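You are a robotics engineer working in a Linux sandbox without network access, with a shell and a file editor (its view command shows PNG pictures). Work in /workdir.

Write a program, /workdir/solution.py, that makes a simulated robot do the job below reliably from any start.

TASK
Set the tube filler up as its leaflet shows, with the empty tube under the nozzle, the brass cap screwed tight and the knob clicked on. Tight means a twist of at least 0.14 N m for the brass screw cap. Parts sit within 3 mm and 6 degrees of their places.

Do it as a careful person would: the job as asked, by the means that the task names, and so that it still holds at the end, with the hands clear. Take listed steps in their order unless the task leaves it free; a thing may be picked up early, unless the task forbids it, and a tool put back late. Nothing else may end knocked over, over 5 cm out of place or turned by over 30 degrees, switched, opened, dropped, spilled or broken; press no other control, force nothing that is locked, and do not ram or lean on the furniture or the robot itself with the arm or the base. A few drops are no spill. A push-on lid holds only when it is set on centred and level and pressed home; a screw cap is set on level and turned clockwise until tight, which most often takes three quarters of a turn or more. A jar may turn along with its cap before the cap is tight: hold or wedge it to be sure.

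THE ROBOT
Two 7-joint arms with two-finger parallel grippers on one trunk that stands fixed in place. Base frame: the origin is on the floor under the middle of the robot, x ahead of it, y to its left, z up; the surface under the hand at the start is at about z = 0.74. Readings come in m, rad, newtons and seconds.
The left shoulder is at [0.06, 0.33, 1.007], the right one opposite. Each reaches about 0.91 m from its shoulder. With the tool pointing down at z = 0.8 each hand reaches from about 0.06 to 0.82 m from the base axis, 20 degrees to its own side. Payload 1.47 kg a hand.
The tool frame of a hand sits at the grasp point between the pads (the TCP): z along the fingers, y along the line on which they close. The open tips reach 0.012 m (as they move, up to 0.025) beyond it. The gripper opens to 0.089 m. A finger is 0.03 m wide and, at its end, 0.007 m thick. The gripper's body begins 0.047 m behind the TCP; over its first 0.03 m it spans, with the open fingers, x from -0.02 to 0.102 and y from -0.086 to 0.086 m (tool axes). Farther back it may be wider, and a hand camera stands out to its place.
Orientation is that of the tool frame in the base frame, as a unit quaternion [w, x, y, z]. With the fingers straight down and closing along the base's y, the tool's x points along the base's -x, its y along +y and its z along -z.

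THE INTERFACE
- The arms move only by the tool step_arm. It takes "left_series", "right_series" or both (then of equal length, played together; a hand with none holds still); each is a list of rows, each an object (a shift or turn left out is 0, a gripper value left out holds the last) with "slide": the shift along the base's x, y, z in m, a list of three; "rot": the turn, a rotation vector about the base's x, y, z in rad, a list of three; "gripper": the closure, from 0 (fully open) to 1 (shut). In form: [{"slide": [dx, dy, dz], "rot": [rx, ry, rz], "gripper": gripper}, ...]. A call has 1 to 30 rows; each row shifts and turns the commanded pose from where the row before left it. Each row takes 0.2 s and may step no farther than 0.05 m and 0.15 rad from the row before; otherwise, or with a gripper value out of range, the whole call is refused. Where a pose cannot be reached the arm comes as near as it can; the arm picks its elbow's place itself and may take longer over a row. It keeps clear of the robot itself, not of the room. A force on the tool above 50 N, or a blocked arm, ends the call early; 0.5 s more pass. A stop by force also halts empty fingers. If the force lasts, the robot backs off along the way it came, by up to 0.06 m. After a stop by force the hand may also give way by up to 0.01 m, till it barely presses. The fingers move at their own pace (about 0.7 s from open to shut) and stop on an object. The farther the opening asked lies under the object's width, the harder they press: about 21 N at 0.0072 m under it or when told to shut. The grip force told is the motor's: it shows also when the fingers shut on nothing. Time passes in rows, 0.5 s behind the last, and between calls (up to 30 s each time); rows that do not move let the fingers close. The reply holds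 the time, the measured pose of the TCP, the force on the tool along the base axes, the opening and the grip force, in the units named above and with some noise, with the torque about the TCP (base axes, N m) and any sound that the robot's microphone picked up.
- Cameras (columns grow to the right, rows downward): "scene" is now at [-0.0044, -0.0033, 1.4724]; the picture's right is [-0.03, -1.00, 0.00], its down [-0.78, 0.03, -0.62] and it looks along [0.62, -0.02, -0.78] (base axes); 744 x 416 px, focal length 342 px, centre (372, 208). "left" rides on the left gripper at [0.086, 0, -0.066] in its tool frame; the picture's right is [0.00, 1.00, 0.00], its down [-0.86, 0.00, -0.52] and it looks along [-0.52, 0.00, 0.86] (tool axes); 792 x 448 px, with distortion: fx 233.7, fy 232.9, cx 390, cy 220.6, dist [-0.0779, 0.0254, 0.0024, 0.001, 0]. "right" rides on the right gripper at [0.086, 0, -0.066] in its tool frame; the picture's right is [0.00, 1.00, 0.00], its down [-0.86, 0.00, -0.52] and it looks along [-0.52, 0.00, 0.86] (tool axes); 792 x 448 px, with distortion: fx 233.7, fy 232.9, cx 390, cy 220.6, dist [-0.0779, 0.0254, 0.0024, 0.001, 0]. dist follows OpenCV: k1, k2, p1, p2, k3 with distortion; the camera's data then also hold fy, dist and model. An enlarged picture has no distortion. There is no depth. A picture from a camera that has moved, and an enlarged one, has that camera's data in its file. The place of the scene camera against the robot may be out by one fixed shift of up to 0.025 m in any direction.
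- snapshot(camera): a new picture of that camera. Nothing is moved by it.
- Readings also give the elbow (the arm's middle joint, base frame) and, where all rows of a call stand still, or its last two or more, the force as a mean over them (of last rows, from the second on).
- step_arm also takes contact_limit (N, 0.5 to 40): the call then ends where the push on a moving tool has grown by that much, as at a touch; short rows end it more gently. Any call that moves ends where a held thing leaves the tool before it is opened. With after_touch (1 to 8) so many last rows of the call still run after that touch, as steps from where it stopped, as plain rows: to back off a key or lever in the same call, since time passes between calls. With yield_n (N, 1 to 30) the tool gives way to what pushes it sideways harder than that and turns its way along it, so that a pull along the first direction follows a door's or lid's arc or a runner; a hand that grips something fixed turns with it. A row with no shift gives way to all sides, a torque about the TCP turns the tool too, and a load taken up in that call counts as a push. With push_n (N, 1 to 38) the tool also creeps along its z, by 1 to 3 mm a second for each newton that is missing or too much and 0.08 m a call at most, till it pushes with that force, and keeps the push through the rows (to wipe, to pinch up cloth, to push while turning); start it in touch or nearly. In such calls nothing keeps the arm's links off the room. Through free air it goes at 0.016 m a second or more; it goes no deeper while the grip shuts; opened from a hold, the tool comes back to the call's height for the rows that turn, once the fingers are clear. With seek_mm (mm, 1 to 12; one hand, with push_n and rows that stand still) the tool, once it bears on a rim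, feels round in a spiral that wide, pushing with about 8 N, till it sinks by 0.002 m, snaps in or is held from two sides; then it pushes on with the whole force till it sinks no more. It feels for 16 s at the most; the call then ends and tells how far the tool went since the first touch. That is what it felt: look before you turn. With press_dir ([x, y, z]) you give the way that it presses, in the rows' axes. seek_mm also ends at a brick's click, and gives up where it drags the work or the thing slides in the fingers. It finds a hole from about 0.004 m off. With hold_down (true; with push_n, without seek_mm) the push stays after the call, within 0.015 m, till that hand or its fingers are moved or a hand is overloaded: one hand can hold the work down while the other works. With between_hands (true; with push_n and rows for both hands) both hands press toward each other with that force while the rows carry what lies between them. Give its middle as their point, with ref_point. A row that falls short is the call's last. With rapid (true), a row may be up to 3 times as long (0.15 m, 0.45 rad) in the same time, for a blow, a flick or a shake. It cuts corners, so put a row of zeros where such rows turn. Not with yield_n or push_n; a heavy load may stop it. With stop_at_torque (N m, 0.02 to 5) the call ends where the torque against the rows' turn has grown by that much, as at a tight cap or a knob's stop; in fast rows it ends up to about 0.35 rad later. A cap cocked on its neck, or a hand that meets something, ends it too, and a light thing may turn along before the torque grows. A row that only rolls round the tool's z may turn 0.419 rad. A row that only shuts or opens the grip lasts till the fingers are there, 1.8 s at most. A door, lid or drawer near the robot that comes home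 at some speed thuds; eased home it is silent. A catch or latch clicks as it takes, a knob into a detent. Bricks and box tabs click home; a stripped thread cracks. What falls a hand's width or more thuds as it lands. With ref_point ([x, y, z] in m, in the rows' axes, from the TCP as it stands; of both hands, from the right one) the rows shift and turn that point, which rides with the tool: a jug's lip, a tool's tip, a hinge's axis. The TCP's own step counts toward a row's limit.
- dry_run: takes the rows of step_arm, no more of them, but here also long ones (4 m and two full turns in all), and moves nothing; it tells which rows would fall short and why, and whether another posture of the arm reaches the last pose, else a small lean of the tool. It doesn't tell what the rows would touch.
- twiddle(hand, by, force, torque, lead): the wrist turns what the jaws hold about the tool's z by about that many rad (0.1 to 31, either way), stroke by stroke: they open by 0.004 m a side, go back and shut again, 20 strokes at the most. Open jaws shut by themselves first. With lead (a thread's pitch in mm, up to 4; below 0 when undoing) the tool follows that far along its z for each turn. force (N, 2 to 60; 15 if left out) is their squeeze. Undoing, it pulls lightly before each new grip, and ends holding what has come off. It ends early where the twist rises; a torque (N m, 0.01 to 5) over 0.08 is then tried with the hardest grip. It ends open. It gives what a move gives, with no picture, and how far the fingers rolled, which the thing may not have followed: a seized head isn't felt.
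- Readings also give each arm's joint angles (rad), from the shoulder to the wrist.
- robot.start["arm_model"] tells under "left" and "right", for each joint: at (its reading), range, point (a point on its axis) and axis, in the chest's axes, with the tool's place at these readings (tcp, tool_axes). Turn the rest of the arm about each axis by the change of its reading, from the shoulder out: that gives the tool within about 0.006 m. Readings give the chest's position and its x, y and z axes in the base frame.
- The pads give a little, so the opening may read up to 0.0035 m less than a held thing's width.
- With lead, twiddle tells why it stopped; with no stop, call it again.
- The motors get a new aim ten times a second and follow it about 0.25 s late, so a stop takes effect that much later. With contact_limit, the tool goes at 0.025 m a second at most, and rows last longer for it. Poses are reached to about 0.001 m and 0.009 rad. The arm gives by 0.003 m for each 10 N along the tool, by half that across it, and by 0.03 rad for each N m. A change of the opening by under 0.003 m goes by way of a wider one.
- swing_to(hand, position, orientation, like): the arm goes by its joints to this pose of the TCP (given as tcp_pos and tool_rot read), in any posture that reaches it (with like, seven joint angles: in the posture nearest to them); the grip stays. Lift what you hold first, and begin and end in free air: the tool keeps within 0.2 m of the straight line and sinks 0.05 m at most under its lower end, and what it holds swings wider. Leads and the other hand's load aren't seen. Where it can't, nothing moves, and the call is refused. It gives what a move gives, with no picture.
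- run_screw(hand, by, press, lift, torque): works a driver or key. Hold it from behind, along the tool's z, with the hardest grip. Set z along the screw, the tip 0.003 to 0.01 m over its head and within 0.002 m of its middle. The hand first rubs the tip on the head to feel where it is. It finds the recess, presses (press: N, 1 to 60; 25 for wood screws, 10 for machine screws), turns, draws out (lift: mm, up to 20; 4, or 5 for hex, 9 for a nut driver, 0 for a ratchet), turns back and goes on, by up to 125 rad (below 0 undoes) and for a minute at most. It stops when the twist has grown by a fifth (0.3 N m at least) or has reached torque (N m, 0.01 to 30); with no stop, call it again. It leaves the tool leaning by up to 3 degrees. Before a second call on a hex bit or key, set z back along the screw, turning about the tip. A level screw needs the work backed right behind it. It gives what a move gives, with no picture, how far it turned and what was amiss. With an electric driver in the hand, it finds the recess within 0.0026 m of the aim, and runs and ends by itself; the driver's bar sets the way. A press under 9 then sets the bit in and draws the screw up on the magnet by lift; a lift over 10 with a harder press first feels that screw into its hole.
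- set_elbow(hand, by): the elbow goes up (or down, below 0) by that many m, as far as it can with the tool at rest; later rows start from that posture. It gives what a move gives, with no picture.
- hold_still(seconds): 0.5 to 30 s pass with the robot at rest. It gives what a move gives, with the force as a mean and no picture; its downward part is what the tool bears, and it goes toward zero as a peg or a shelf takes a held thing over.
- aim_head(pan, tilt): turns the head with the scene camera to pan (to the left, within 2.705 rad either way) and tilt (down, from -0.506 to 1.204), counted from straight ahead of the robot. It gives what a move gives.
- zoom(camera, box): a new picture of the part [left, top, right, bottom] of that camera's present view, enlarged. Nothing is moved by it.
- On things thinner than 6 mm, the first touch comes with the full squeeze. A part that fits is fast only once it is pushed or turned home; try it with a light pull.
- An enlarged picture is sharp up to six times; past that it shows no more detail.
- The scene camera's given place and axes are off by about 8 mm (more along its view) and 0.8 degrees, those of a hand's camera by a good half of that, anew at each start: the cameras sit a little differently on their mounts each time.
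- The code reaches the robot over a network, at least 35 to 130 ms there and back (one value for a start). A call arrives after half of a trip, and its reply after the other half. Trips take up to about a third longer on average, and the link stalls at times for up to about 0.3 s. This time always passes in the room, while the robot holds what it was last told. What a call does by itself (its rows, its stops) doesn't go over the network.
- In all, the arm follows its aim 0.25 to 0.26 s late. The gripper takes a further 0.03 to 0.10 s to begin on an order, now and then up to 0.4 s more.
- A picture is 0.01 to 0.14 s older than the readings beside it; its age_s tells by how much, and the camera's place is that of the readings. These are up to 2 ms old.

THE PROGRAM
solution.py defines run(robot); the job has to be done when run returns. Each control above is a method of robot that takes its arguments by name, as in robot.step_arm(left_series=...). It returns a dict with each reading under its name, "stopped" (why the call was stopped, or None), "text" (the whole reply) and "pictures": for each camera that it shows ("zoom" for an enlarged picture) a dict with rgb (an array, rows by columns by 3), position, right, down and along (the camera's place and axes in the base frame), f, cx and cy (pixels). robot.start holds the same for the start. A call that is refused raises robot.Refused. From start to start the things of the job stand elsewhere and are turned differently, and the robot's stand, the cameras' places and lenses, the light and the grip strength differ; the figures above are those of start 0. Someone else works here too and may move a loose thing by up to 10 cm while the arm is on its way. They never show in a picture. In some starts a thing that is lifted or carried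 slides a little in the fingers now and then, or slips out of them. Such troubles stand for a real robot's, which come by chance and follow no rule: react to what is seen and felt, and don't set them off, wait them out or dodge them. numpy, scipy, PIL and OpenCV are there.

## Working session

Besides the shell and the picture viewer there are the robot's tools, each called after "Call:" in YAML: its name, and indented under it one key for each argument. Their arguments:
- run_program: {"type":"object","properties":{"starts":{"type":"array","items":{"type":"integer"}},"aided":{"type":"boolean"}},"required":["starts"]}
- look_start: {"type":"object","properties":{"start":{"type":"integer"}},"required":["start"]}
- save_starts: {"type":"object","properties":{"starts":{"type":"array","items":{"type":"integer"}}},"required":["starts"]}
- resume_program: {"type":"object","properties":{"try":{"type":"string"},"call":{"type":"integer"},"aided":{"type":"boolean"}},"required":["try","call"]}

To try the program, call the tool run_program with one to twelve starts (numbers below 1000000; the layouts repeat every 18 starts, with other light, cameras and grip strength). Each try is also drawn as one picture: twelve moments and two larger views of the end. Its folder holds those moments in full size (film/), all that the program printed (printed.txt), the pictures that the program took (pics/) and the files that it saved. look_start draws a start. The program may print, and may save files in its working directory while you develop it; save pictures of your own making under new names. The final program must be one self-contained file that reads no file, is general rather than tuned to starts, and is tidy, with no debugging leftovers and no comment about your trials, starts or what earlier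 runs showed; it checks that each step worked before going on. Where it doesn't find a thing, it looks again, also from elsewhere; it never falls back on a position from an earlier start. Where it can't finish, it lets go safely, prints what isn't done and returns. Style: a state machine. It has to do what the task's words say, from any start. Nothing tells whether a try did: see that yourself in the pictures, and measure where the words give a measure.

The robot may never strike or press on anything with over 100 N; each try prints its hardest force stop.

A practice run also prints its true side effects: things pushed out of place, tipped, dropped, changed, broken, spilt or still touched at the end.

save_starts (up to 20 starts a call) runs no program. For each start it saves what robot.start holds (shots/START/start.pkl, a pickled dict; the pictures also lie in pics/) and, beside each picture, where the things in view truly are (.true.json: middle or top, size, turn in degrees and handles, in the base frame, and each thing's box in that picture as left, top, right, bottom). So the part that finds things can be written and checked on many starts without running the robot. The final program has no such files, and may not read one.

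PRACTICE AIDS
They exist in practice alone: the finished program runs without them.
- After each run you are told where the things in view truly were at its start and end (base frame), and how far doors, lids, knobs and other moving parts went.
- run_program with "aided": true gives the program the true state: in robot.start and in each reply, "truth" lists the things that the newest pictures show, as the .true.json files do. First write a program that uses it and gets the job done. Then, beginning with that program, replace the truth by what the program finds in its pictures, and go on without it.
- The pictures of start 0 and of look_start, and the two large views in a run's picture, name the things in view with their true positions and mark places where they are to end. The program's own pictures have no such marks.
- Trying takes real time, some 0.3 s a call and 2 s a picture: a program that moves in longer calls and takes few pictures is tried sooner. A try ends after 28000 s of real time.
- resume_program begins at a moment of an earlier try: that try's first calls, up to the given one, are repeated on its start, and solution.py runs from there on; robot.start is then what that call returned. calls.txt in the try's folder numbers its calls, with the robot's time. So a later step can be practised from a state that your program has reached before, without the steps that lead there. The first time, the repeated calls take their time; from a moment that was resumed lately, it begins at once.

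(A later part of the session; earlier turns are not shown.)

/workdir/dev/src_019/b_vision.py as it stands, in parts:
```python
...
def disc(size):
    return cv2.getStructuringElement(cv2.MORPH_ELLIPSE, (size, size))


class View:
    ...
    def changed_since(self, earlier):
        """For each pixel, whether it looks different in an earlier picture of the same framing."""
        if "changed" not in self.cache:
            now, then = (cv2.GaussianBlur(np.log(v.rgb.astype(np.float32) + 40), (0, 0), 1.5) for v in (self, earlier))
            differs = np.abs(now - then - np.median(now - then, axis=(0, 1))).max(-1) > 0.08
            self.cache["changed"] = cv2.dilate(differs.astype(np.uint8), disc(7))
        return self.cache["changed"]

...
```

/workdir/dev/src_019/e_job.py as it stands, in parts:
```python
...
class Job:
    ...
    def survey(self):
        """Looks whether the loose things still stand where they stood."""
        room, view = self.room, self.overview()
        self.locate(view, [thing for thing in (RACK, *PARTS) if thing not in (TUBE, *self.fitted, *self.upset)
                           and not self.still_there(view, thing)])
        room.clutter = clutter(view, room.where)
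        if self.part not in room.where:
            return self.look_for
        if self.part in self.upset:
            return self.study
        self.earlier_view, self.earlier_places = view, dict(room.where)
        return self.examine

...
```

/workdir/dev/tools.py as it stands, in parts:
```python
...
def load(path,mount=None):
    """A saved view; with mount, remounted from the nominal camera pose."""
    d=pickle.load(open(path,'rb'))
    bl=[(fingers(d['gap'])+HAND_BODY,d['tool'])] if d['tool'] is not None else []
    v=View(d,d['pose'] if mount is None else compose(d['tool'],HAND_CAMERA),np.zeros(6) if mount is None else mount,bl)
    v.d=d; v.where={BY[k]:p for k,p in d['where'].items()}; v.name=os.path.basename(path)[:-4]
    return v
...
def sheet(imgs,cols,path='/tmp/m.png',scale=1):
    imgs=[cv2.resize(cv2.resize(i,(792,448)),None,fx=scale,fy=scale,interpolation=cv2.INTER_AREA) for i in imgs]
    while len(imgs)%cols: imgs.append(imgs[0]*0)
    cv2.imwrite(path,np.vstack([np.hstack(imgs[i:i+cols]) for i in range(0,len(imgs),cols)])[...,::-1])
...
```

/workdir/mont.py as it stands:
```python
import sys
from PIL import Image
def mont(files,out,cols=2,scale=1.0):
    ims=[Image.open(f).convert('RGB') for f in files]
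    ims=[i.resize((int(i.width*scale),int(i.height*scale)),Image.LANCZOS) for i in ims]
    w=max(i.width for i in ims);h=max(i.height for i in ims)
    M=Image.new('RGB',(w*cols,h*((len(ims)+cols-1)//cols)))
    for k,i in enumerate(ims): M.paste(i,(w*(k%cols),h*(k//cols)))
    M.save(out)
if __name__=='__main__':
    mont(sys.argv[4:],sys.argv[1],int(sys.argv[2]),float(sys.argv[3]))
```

```bash
cd /workdir && grep -n "fell short" runs/020_start29/log.txt | head -3; n=$(grep -n "fell short" runs/020_start29/log.txt | head -1 | cut -d: -f1); sed -n "$((n-32)),$((n+30))p" runs/020_start29/log.txt | cut -c1-270
```

```text
269:!! TROUBLE the right hand fell short on its way
273:!! TROUBLE the right hand fell short on its way
277:!! TROUBLE the right hand fell short on its way
   lower True height -2.3 [0.91 2.02]
== release yoke #231 t=543.8 cpu=106
      #232 544.9 step_arm l n1  [534.6  -2.  875. ] F [-0.3, 0.7, 0.1] gap 0.0597 0.1 q [ 1.   1.5 -0.8  1.3 -0.5] 
      #233 547.3 step_arm l n9  [535.5  -8.6 943.8] F [0.3, 0.3, 0.1] gap 0.0597 0.0 q [ 1.1  1.4 -0.7  1.5 -0.5] 
   placed v038 True 0.76 [ 0.51 -0.88 -0.02] tilt 0.2
== accept yoke #235 t=548.4 cpu=106
      #236 550.3 step_arm l n5  [ 535.5   -7.5 1020.9] F [0.1, 0.4, -0.1] gap 0.0597 0.1 q [ 1.1  1.2 -0.7  1.7 -0.6] 
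      #237 556.4 step_arm l n27  [ 279.2  518.4 1020.8] F [-0.7, -0.1, 0.4] gap 0.0597 0.1 q [ 0.3  2.5  0.2  1.4 -2.5] 
      #238 557.7 swing_to l n0  [ 280.4  520.3 1019.7] F [0.2, 0.6, -0.2] gap 0.0597 0.1 q [-0.   2.5 -0.   1.3 -2.3] 
== choose yoke #238 t=557.7 cpu=106
== survey brass nozzle #238 t=557.7 cpu=106
== examine brass nozzle #239 t=557.7 cpu=106
      #240 563.8 step_arm r n1  [ 280.1 -521.1 1020.1] F [0.2, 0.0, 1.1] gap 0.07 0.1 q [-0.1  2.5 -0.1  1.3 -2.2] 
      #241 570.5 step_arm r n30  [ 460.5   48.4 1020.4] F [0.4, -0.6, 0.1] gap 0.07 0.0 q [ 0.7  1.6 -0.2  1.3 -1.7] 
      #242 572.8 step_arm r n8  [462.5  45.8 850.5] F [0.8, -0.2, -0.1] gap 0.07 0.0 q [ 0.6  1.9 -0.3  0.9 -1.6] 
   confirm v040 0.85 [465.16  47.   740.  ] tilt 0.0 az 0 believed [461.15  47.18 740.  ] tilt 0.0 az 0
== take brass nozzle #244 t=574.0 cpu=111
      #245 577.7 step_arm r n13 {'contact_limit': 4} [463.2  46.8 809.7] F [-0.2, -0.9, 0.3] gap 0.07 0.1 q [ 0.6  1.9 -0.4  0.8 -1.6] 
      #246 580.3 step_arm r n10 {'contact_limit': 4} [465.4  46.5 781.3] F [0.3, 0.2, 0.4] gap 0.07 0.0 q [ 0.5  1.9 -0.4  0.8 -1.6] 
      #249 582.5 step_arm r n1 {'contact_limit': 4} [465.5  46.3 782.4] F [-0.1, 0.6, -0.2] gap 0.07 0.0 q [ 0.5  1.9 -0.4  0.8 -1.6] 
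   reached brass nozzle right kind () lean 0.00 yaw -0.52 merit 8.4 [465.03  46.95 740.  ] tilt 0.0 az 0 0.77 held [ 0.    0.   41.56]
      #250 583.7 step_arm r n1  [465.5  46.5 782.5] F [-0.5, -0.9, 0.7] gap 0.0515 18.4 q [ 0.5  1.9 -0.4  0.8 -1.6] 
      #252 588.1 step_arm r n13 {'contact_limit': 15} [464.4  48.7 822. ] F [-1.0, 0.6, -2.2] gap 0.0515 18.4 q [ 0.6  1.9 -0.4  0.9 -1.6] 
      #253 590.3 step_arm r n6  [464.1  48.5 914.1] F [0.1, 0.7, -3.2] gap 0.0515 18.4 q [ 0.7  1.8 -0.3  1.1 -1.7] 
      #254 597.0 step_arm r n30  [404.   89.2 900.5] F [0.0, -0.6, -2.6] gap 0.0515 18.4 q [0.5 2.1 0.7 0.7 0.7] 
      #255 603.5 step_arm r n29  [446.2  14.  827.3] F [-0.2, 0.6, -2.6] gap 0.0515 18.8 q [0.4 2.3 2.  0.4 2.4] 
      #256 604.5 step_arm r n2  [446.3  15.3 881.3] F [0.1, 1.5, -1.6] gap 0.0515 18.7 q [0.5 2.4 1.8 0.4 2.7] 
   DROP brass nozzle [455.13  46.73 858.29] tilt 51.1 az -108
      #257 605.7 step_arm r n1  [446.6  15.4 881.4] F [-0.4, -0.9, -0.2] gap 0.072 0.1 q [0.5 2.4 1.8 0.5 2.7] 
== recover brass nozzle #257 t=605.7 cpu=112
      #258 608.1 step_arm r n9  [433.9 -21.4 936.1] F [0.6, -0.3, -0.1] gap 0.072 0.1 q [0.4 2.5 1.6 0.6 2.9] 
      #259 609.5 step_arm r n5  [434.1 -21.3 974.4] F [0.6, 0.3, -0.2] gap 0.072 0.1 q [0.7 2.5 1.5 0.7 3.1] 
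!! TROUBLE the right hand fell short on its way
== recover brass nozzle #259 t=609.5 cpu=112
      #260 610.8 step_arm r n9  [432.2 -27.  979.4] F [0.9, -0.4, -0.9] gap 0.072 0.1 q [0.9 2.5 1.6 0.9 3.1] 
      #261 611.6 step_arm r n2  [432.4 -26.8 981.6] F [1.1, 0.0, -0.1] gap 0.072 0.1 q [0.9 2.5 1.6 0.9 3.1] 
!! TROUBLE the right hand fell short on its way
== recover brass nozzle #261 t=611.6 cpu=112
      #262 612.6 step_arm r n9  [432.3 -29.4 984.2] F [-0.1, 0.0, -0.1] gap 0.072 0.0 q [0.9 2.5 1.6 0.9 3.1] 
      #263 613.5 step_arm r n2  [432.  -29.8 985.8] F [-0.1, -0.2, 0.2] gap 0.072 0.0 q [0.9 2.5 1.6 1.  3.1] 
!! TROUBLE the right hand fell short on its way
== recover brass nozzle #263 t=613.5 cpu=112
      #264 614.5 step_arm r n9  [430.9 -31.7 987.6] F [-0.3, 0.5, 0.2] gap 0.072 0.0 q [0.9 2.5 1.6 1.  3.1] 
      #265 615.4 step_arm r n2  [432.1 -32.5 989.7] F [0.5, -0.2, -0.1] gap 0.072 0.1 q [0.9 2.5 1.6 1.  3.1] 
!! TROUBLE the right hand fell short on its way
== recover brass nozzle #265 t=615.4 cpu=112
      #266 616.4 step_arm r n9  [430.8 -34.3 991.4] F [-0.9, -0.6, 0.3] gap 0.072 0.2 q [0.9 2.5 1.6 1.  3.1] 
      #267 617.2 step_arm r n1  [430.9 -34.3 993.3] F [0.0, -0.5, 0.0] gap 0.072 0.1 q [0.9 2.5 1.6 1.  3.1] 
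      #268 618.0 step_arm r n1  [430.8 -34.7 995.5] F [0.0, 0.5, -0.2] gap 0.072 0.1 q [0.9 2.5 1.6 1.  3.1] 
      #269 618.8 step_arm r n1  [431.2 -35.4 996.6] F [0.6, 0.3, -0.4] gap 0.072 0.0 q [0.9 2.5 1.6 1.  3.1] 
      #270 619.6 step_arm r n1  [430.9 -35.4 997.5] F [-0.3, 0.0, -0.3] gap 0.072 0.1 q [0.9 2.5 1.6 1.  3.1] 
      #271 620.5 step_arm r n1  [432.  -35.3 998.6] F [-0.1, 1.0, -0.5] gap 0.072 0.2 q [0.9 2.5 1.6 1.  3.1] 
!! TROUBLE the right hand does not reach its aim
== recover brass nozzle #271 t=620.5 cpu=112
      #272 621.5 step_arm r n9  [ 430.9  -38.5 1000.4] F [0.2, 1.5, 0.0] gap 0.072 0.1 q [0.9 2.5 1.6 1.  3.1] 
      #273 622.4 step_arm r n1  [ 431.   -38.5 1002.6] F [0.6, 0.1, 0.4] gap 0.072 0.0 q [0.9 2.5 1.6 1.  3.1] 
      #274 623.2 step_arm r n1  [ 430.9  -38.6 1003.4] F [1.2, 0.0, 0.5] gap 0.072 0.1 q [0.9 2.5 1.6 1.1 3.1] 
      #275 624.0 step_arm r n1  [ 430.6  -39.3 1005.7] F [-1.2, -0.4, -0.4] gap 0.072 0.1 q [0.9 2.5 1.6 1.1 3.1] 
      #276 624.8 step_arm r n1  [ 431.   -39.3 1006.6] F [0.4, 0.7, -0.3] gap 0.072 0.1 q [0.9 2.5 1.6 1.1 3.1] 
      #277 625.6 step_arm r n1  [ 431.   -39.2 1007.5] F [-0.5, 0.2, 1.1] gap 0.072 0.0 q [0.9 2.5 1.6 1.1 3.1] 
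!! TROUBLE the right hand does not reach its aim
== recover brass nozzle #277 t=625.6 cpu=112
      #278 626.6 step_arm r n9  [ 432.   -42.4 1010.4] F [-0.2, -0.9, -0.3] gap 0.072 0.0 q [0.9 2.5 1.6 1.1 3.1] 
```

```bash
cd /workdir && cat > /tmp/ch.py <<'E'
from dev.tools import *
import re
imgs=[]
for run in sys.argv[1:]:
    fs=sorted(glob.glob(f'runs/{run}/v*.pkl')); last=None
    for i,f in enumerate(fs):
        d=pickle.load(open(f,'rb'))
        if d['camera']!='scene': continue
        if 'look_for' in f and last:
            v=load(f); e=load(last); m=v.changed_since(e); img=v.rgb.copy()
            img[(m>0)&~(cv2.erode(m,disc(3))>0)]=(255,0,255); cv2.putText(img,run+' '+v.name+' vs '+e.name[:4],(5,15),0,.5,(255,255,0)); imgs.append(img)
        nxt=[g for g in fs[i+1:i+2]]
        if 'survey' in f and nxt and 'examine' in nxt[0]: last=f
print(len(imgs),imgs[0].shape); sheet(imgs[:6],2)
E
python3 -c "
import sys; sys.argv=['x','020_start27','020_start28','020_start30']; exec(open('/tmp/ch.py').read())"; python3 -c "
import pickle; print(pickle.load(open('/workdir/shots/0/start.pkl','rb'))['arm_model']['left']['range'])"
```

```text
9 (416, 744, 3)
[[-3.05433, 3.05433], [-2.02458, 2.05949], [-3.05433, 3.05433], [-0.05236, 3.15905], [-3.05433, 3.05433], [-1.65806, 3.10669], [-3.05433, 3.05433]]
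```

View /tmp/m.png

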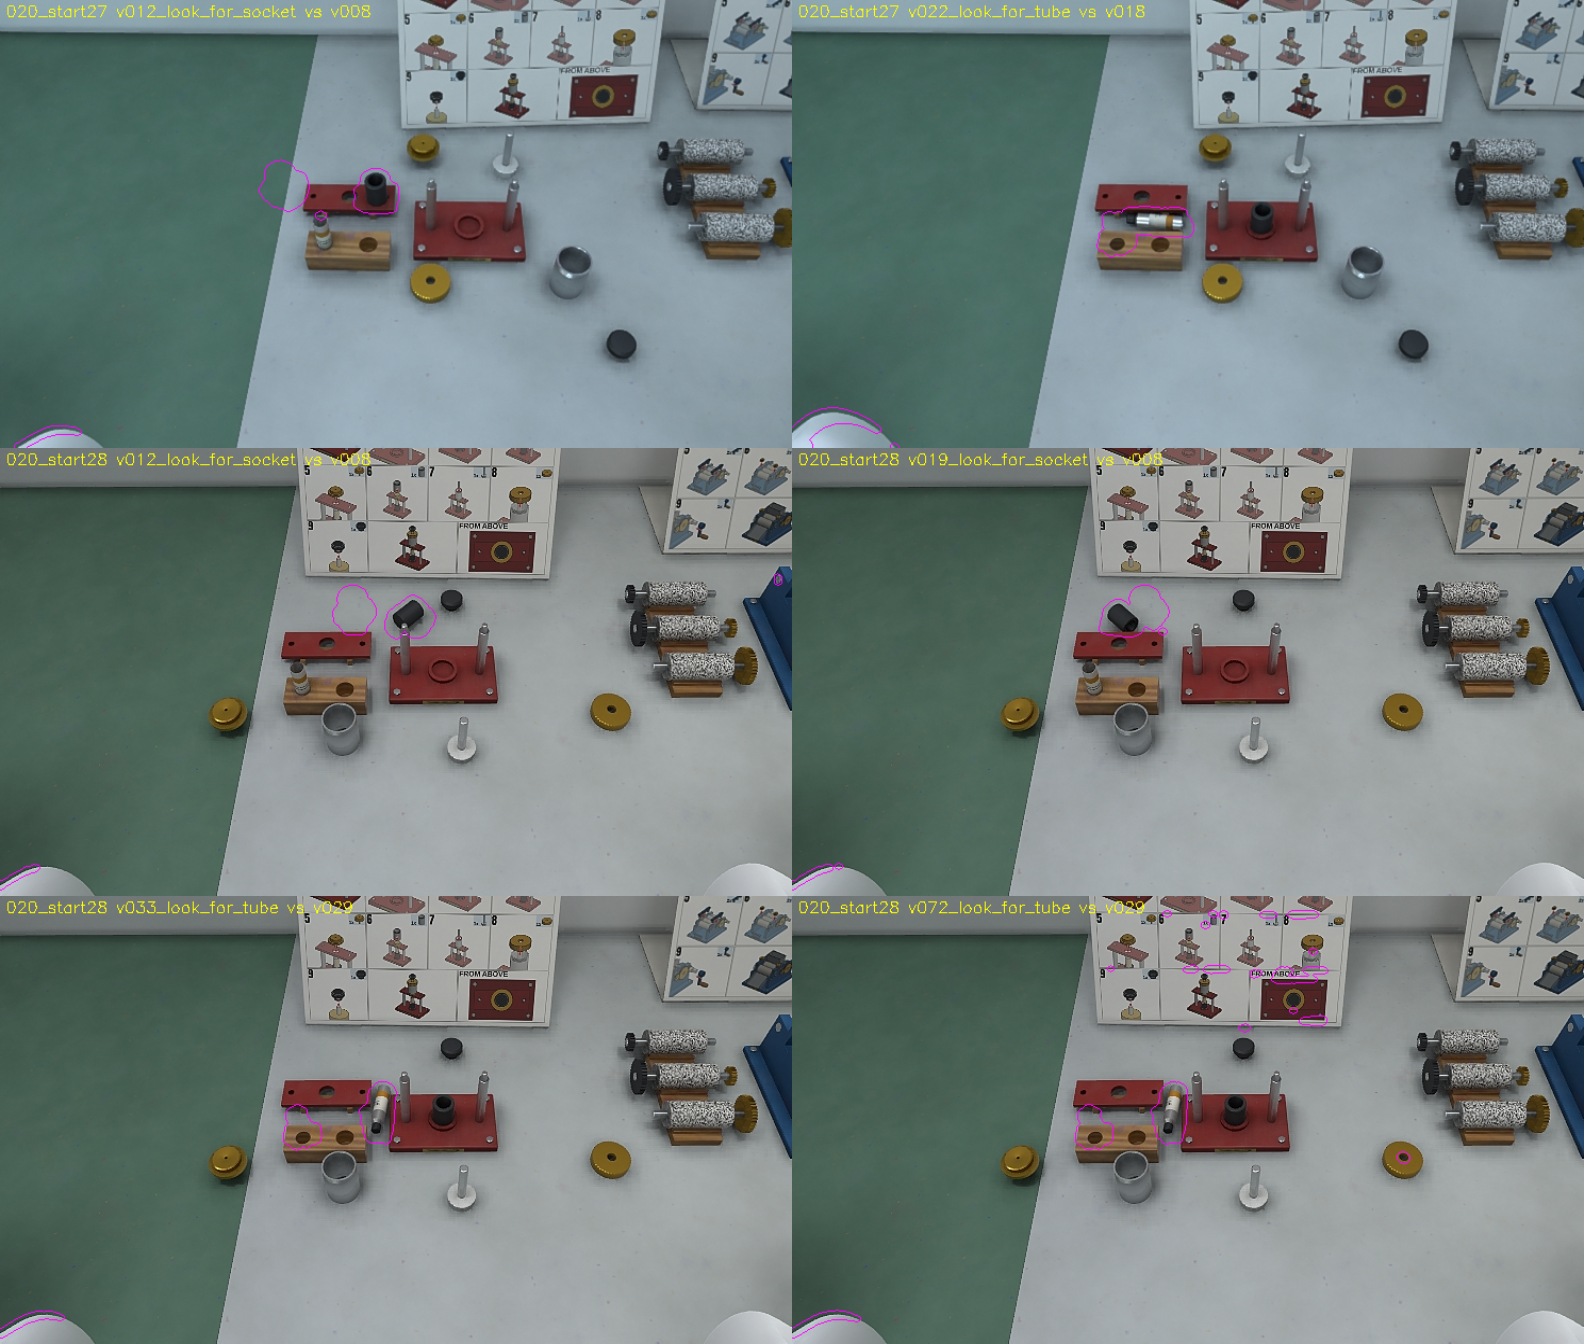

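```bash
cd /workdir && grep -n "recognise" runs/020_start28/log.txt runs/020_start30/log.txt | grep -v None | cut -c1-170 | sed -n '1,40p' | awk 'NR<=8 || (NR>=16 && NR<=19)'; python3 mont.py /tmp/m.png 2 1 runs/020_start27/v026*.jpg runs/020_start27/v027*.jpg runs/020_start30/v02[5-8]*study*.jpg
```

```text
runs/020_start28/log.txt:64:   recognise ['v013', 'v014'] [0.71, 0.91] [629.61  17.67 756.  ] tilt 90.0 az -44 believed [624.18  15.53 756.  ] tilt 90.0 az -43
runs/020_start28/log.txt:106:   recognise ['v020', 'v021'] [0.47, 0.75] [653.23 141.84 756.  ] tilt 90.0 az -137 believed [616.43 106.59 756.  ] tilt 90.0 az 44
runs/020_start28/log.txt:136:   recognise ['v024', 'v025'] [0.47, 0.42] [586.64 359.76 756.  ] tilt 90.0 az -105 believed [585.7  358.92 756.03] tilt 90.3 az -106
runs/020_start28/log.txt:397:   recognise ['v073', 'v074'] [0.68, 0.02] [ 823.32 -161.85  819.25] tilt 129.5 az 45 believed [ 846.48 -168.87  740.  ] tilt 0.0 az 0
runs/020_start28/log.txt:475:   recognise ['v087', 'v088'] [0.54, 0.63] [517.55  51.58 750.  ] tilt 90.0 az -8 believed [517.75  50.81 750.  ] tilt 90.0 az -7
runs/020_start28/log.txt:492:   recognise ['v090', 'v091'] [0.55, 0.49] [517.36  50.89 750.  ] tilt 90.0 az -8 believed [517.55  51.58 750.  ] tilt 90.0 az -8
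runs/020_start28/log.txt:508:   recognise ['v093', 'v094'] [0.57, 0.5] [517.57  50.72 750.  ] tilt 90.0 az -8 believed [517.36  50.89 750.  ] tilt 90.0 az -8
runs/020_start28/log.txt:524:   recognise ['v096', 'v097'] [0.55, 0.51] [517.53  51.19 750.  ] tilt 90.0 az -8 believed [517.57  50.72 750.  ] tilt 90.0 az -8
runs/020_start30/log.txt:269:   recognise ['v049', 'v050'] [0.38, 0.52] [517.35  54.17 750.  ] tilt 90.0 az 81 believed [517.57  55.15 750.  ] tilt 90.0 az 81
runs/020_start30/log.txt:287:   recognise ['v052', 'v053'] [0.46, 0.53] [517.44  54.56 750.  ] tilt 90.0 az 81 believed [517.35  54.17 750.  ] tilt 90.0 az 81
runs/020_start30/log.txt:305:   recognise ['v055', 'v056'] [0.52, 0.5] [517.26  55.06 750.  ] tilt 90.0 az 81 believed [517.44  54.56 750.  ] tilt 90.0 az 81
runs/020_start30/log.txt:324:   recognise ['v058', 'v059'] [0.53, 0.36] [517.69  55.44 750.  ] tilt 90.0 az 81 believed [517.26  55.06 750.  ] tilt 90.0 az 81
```

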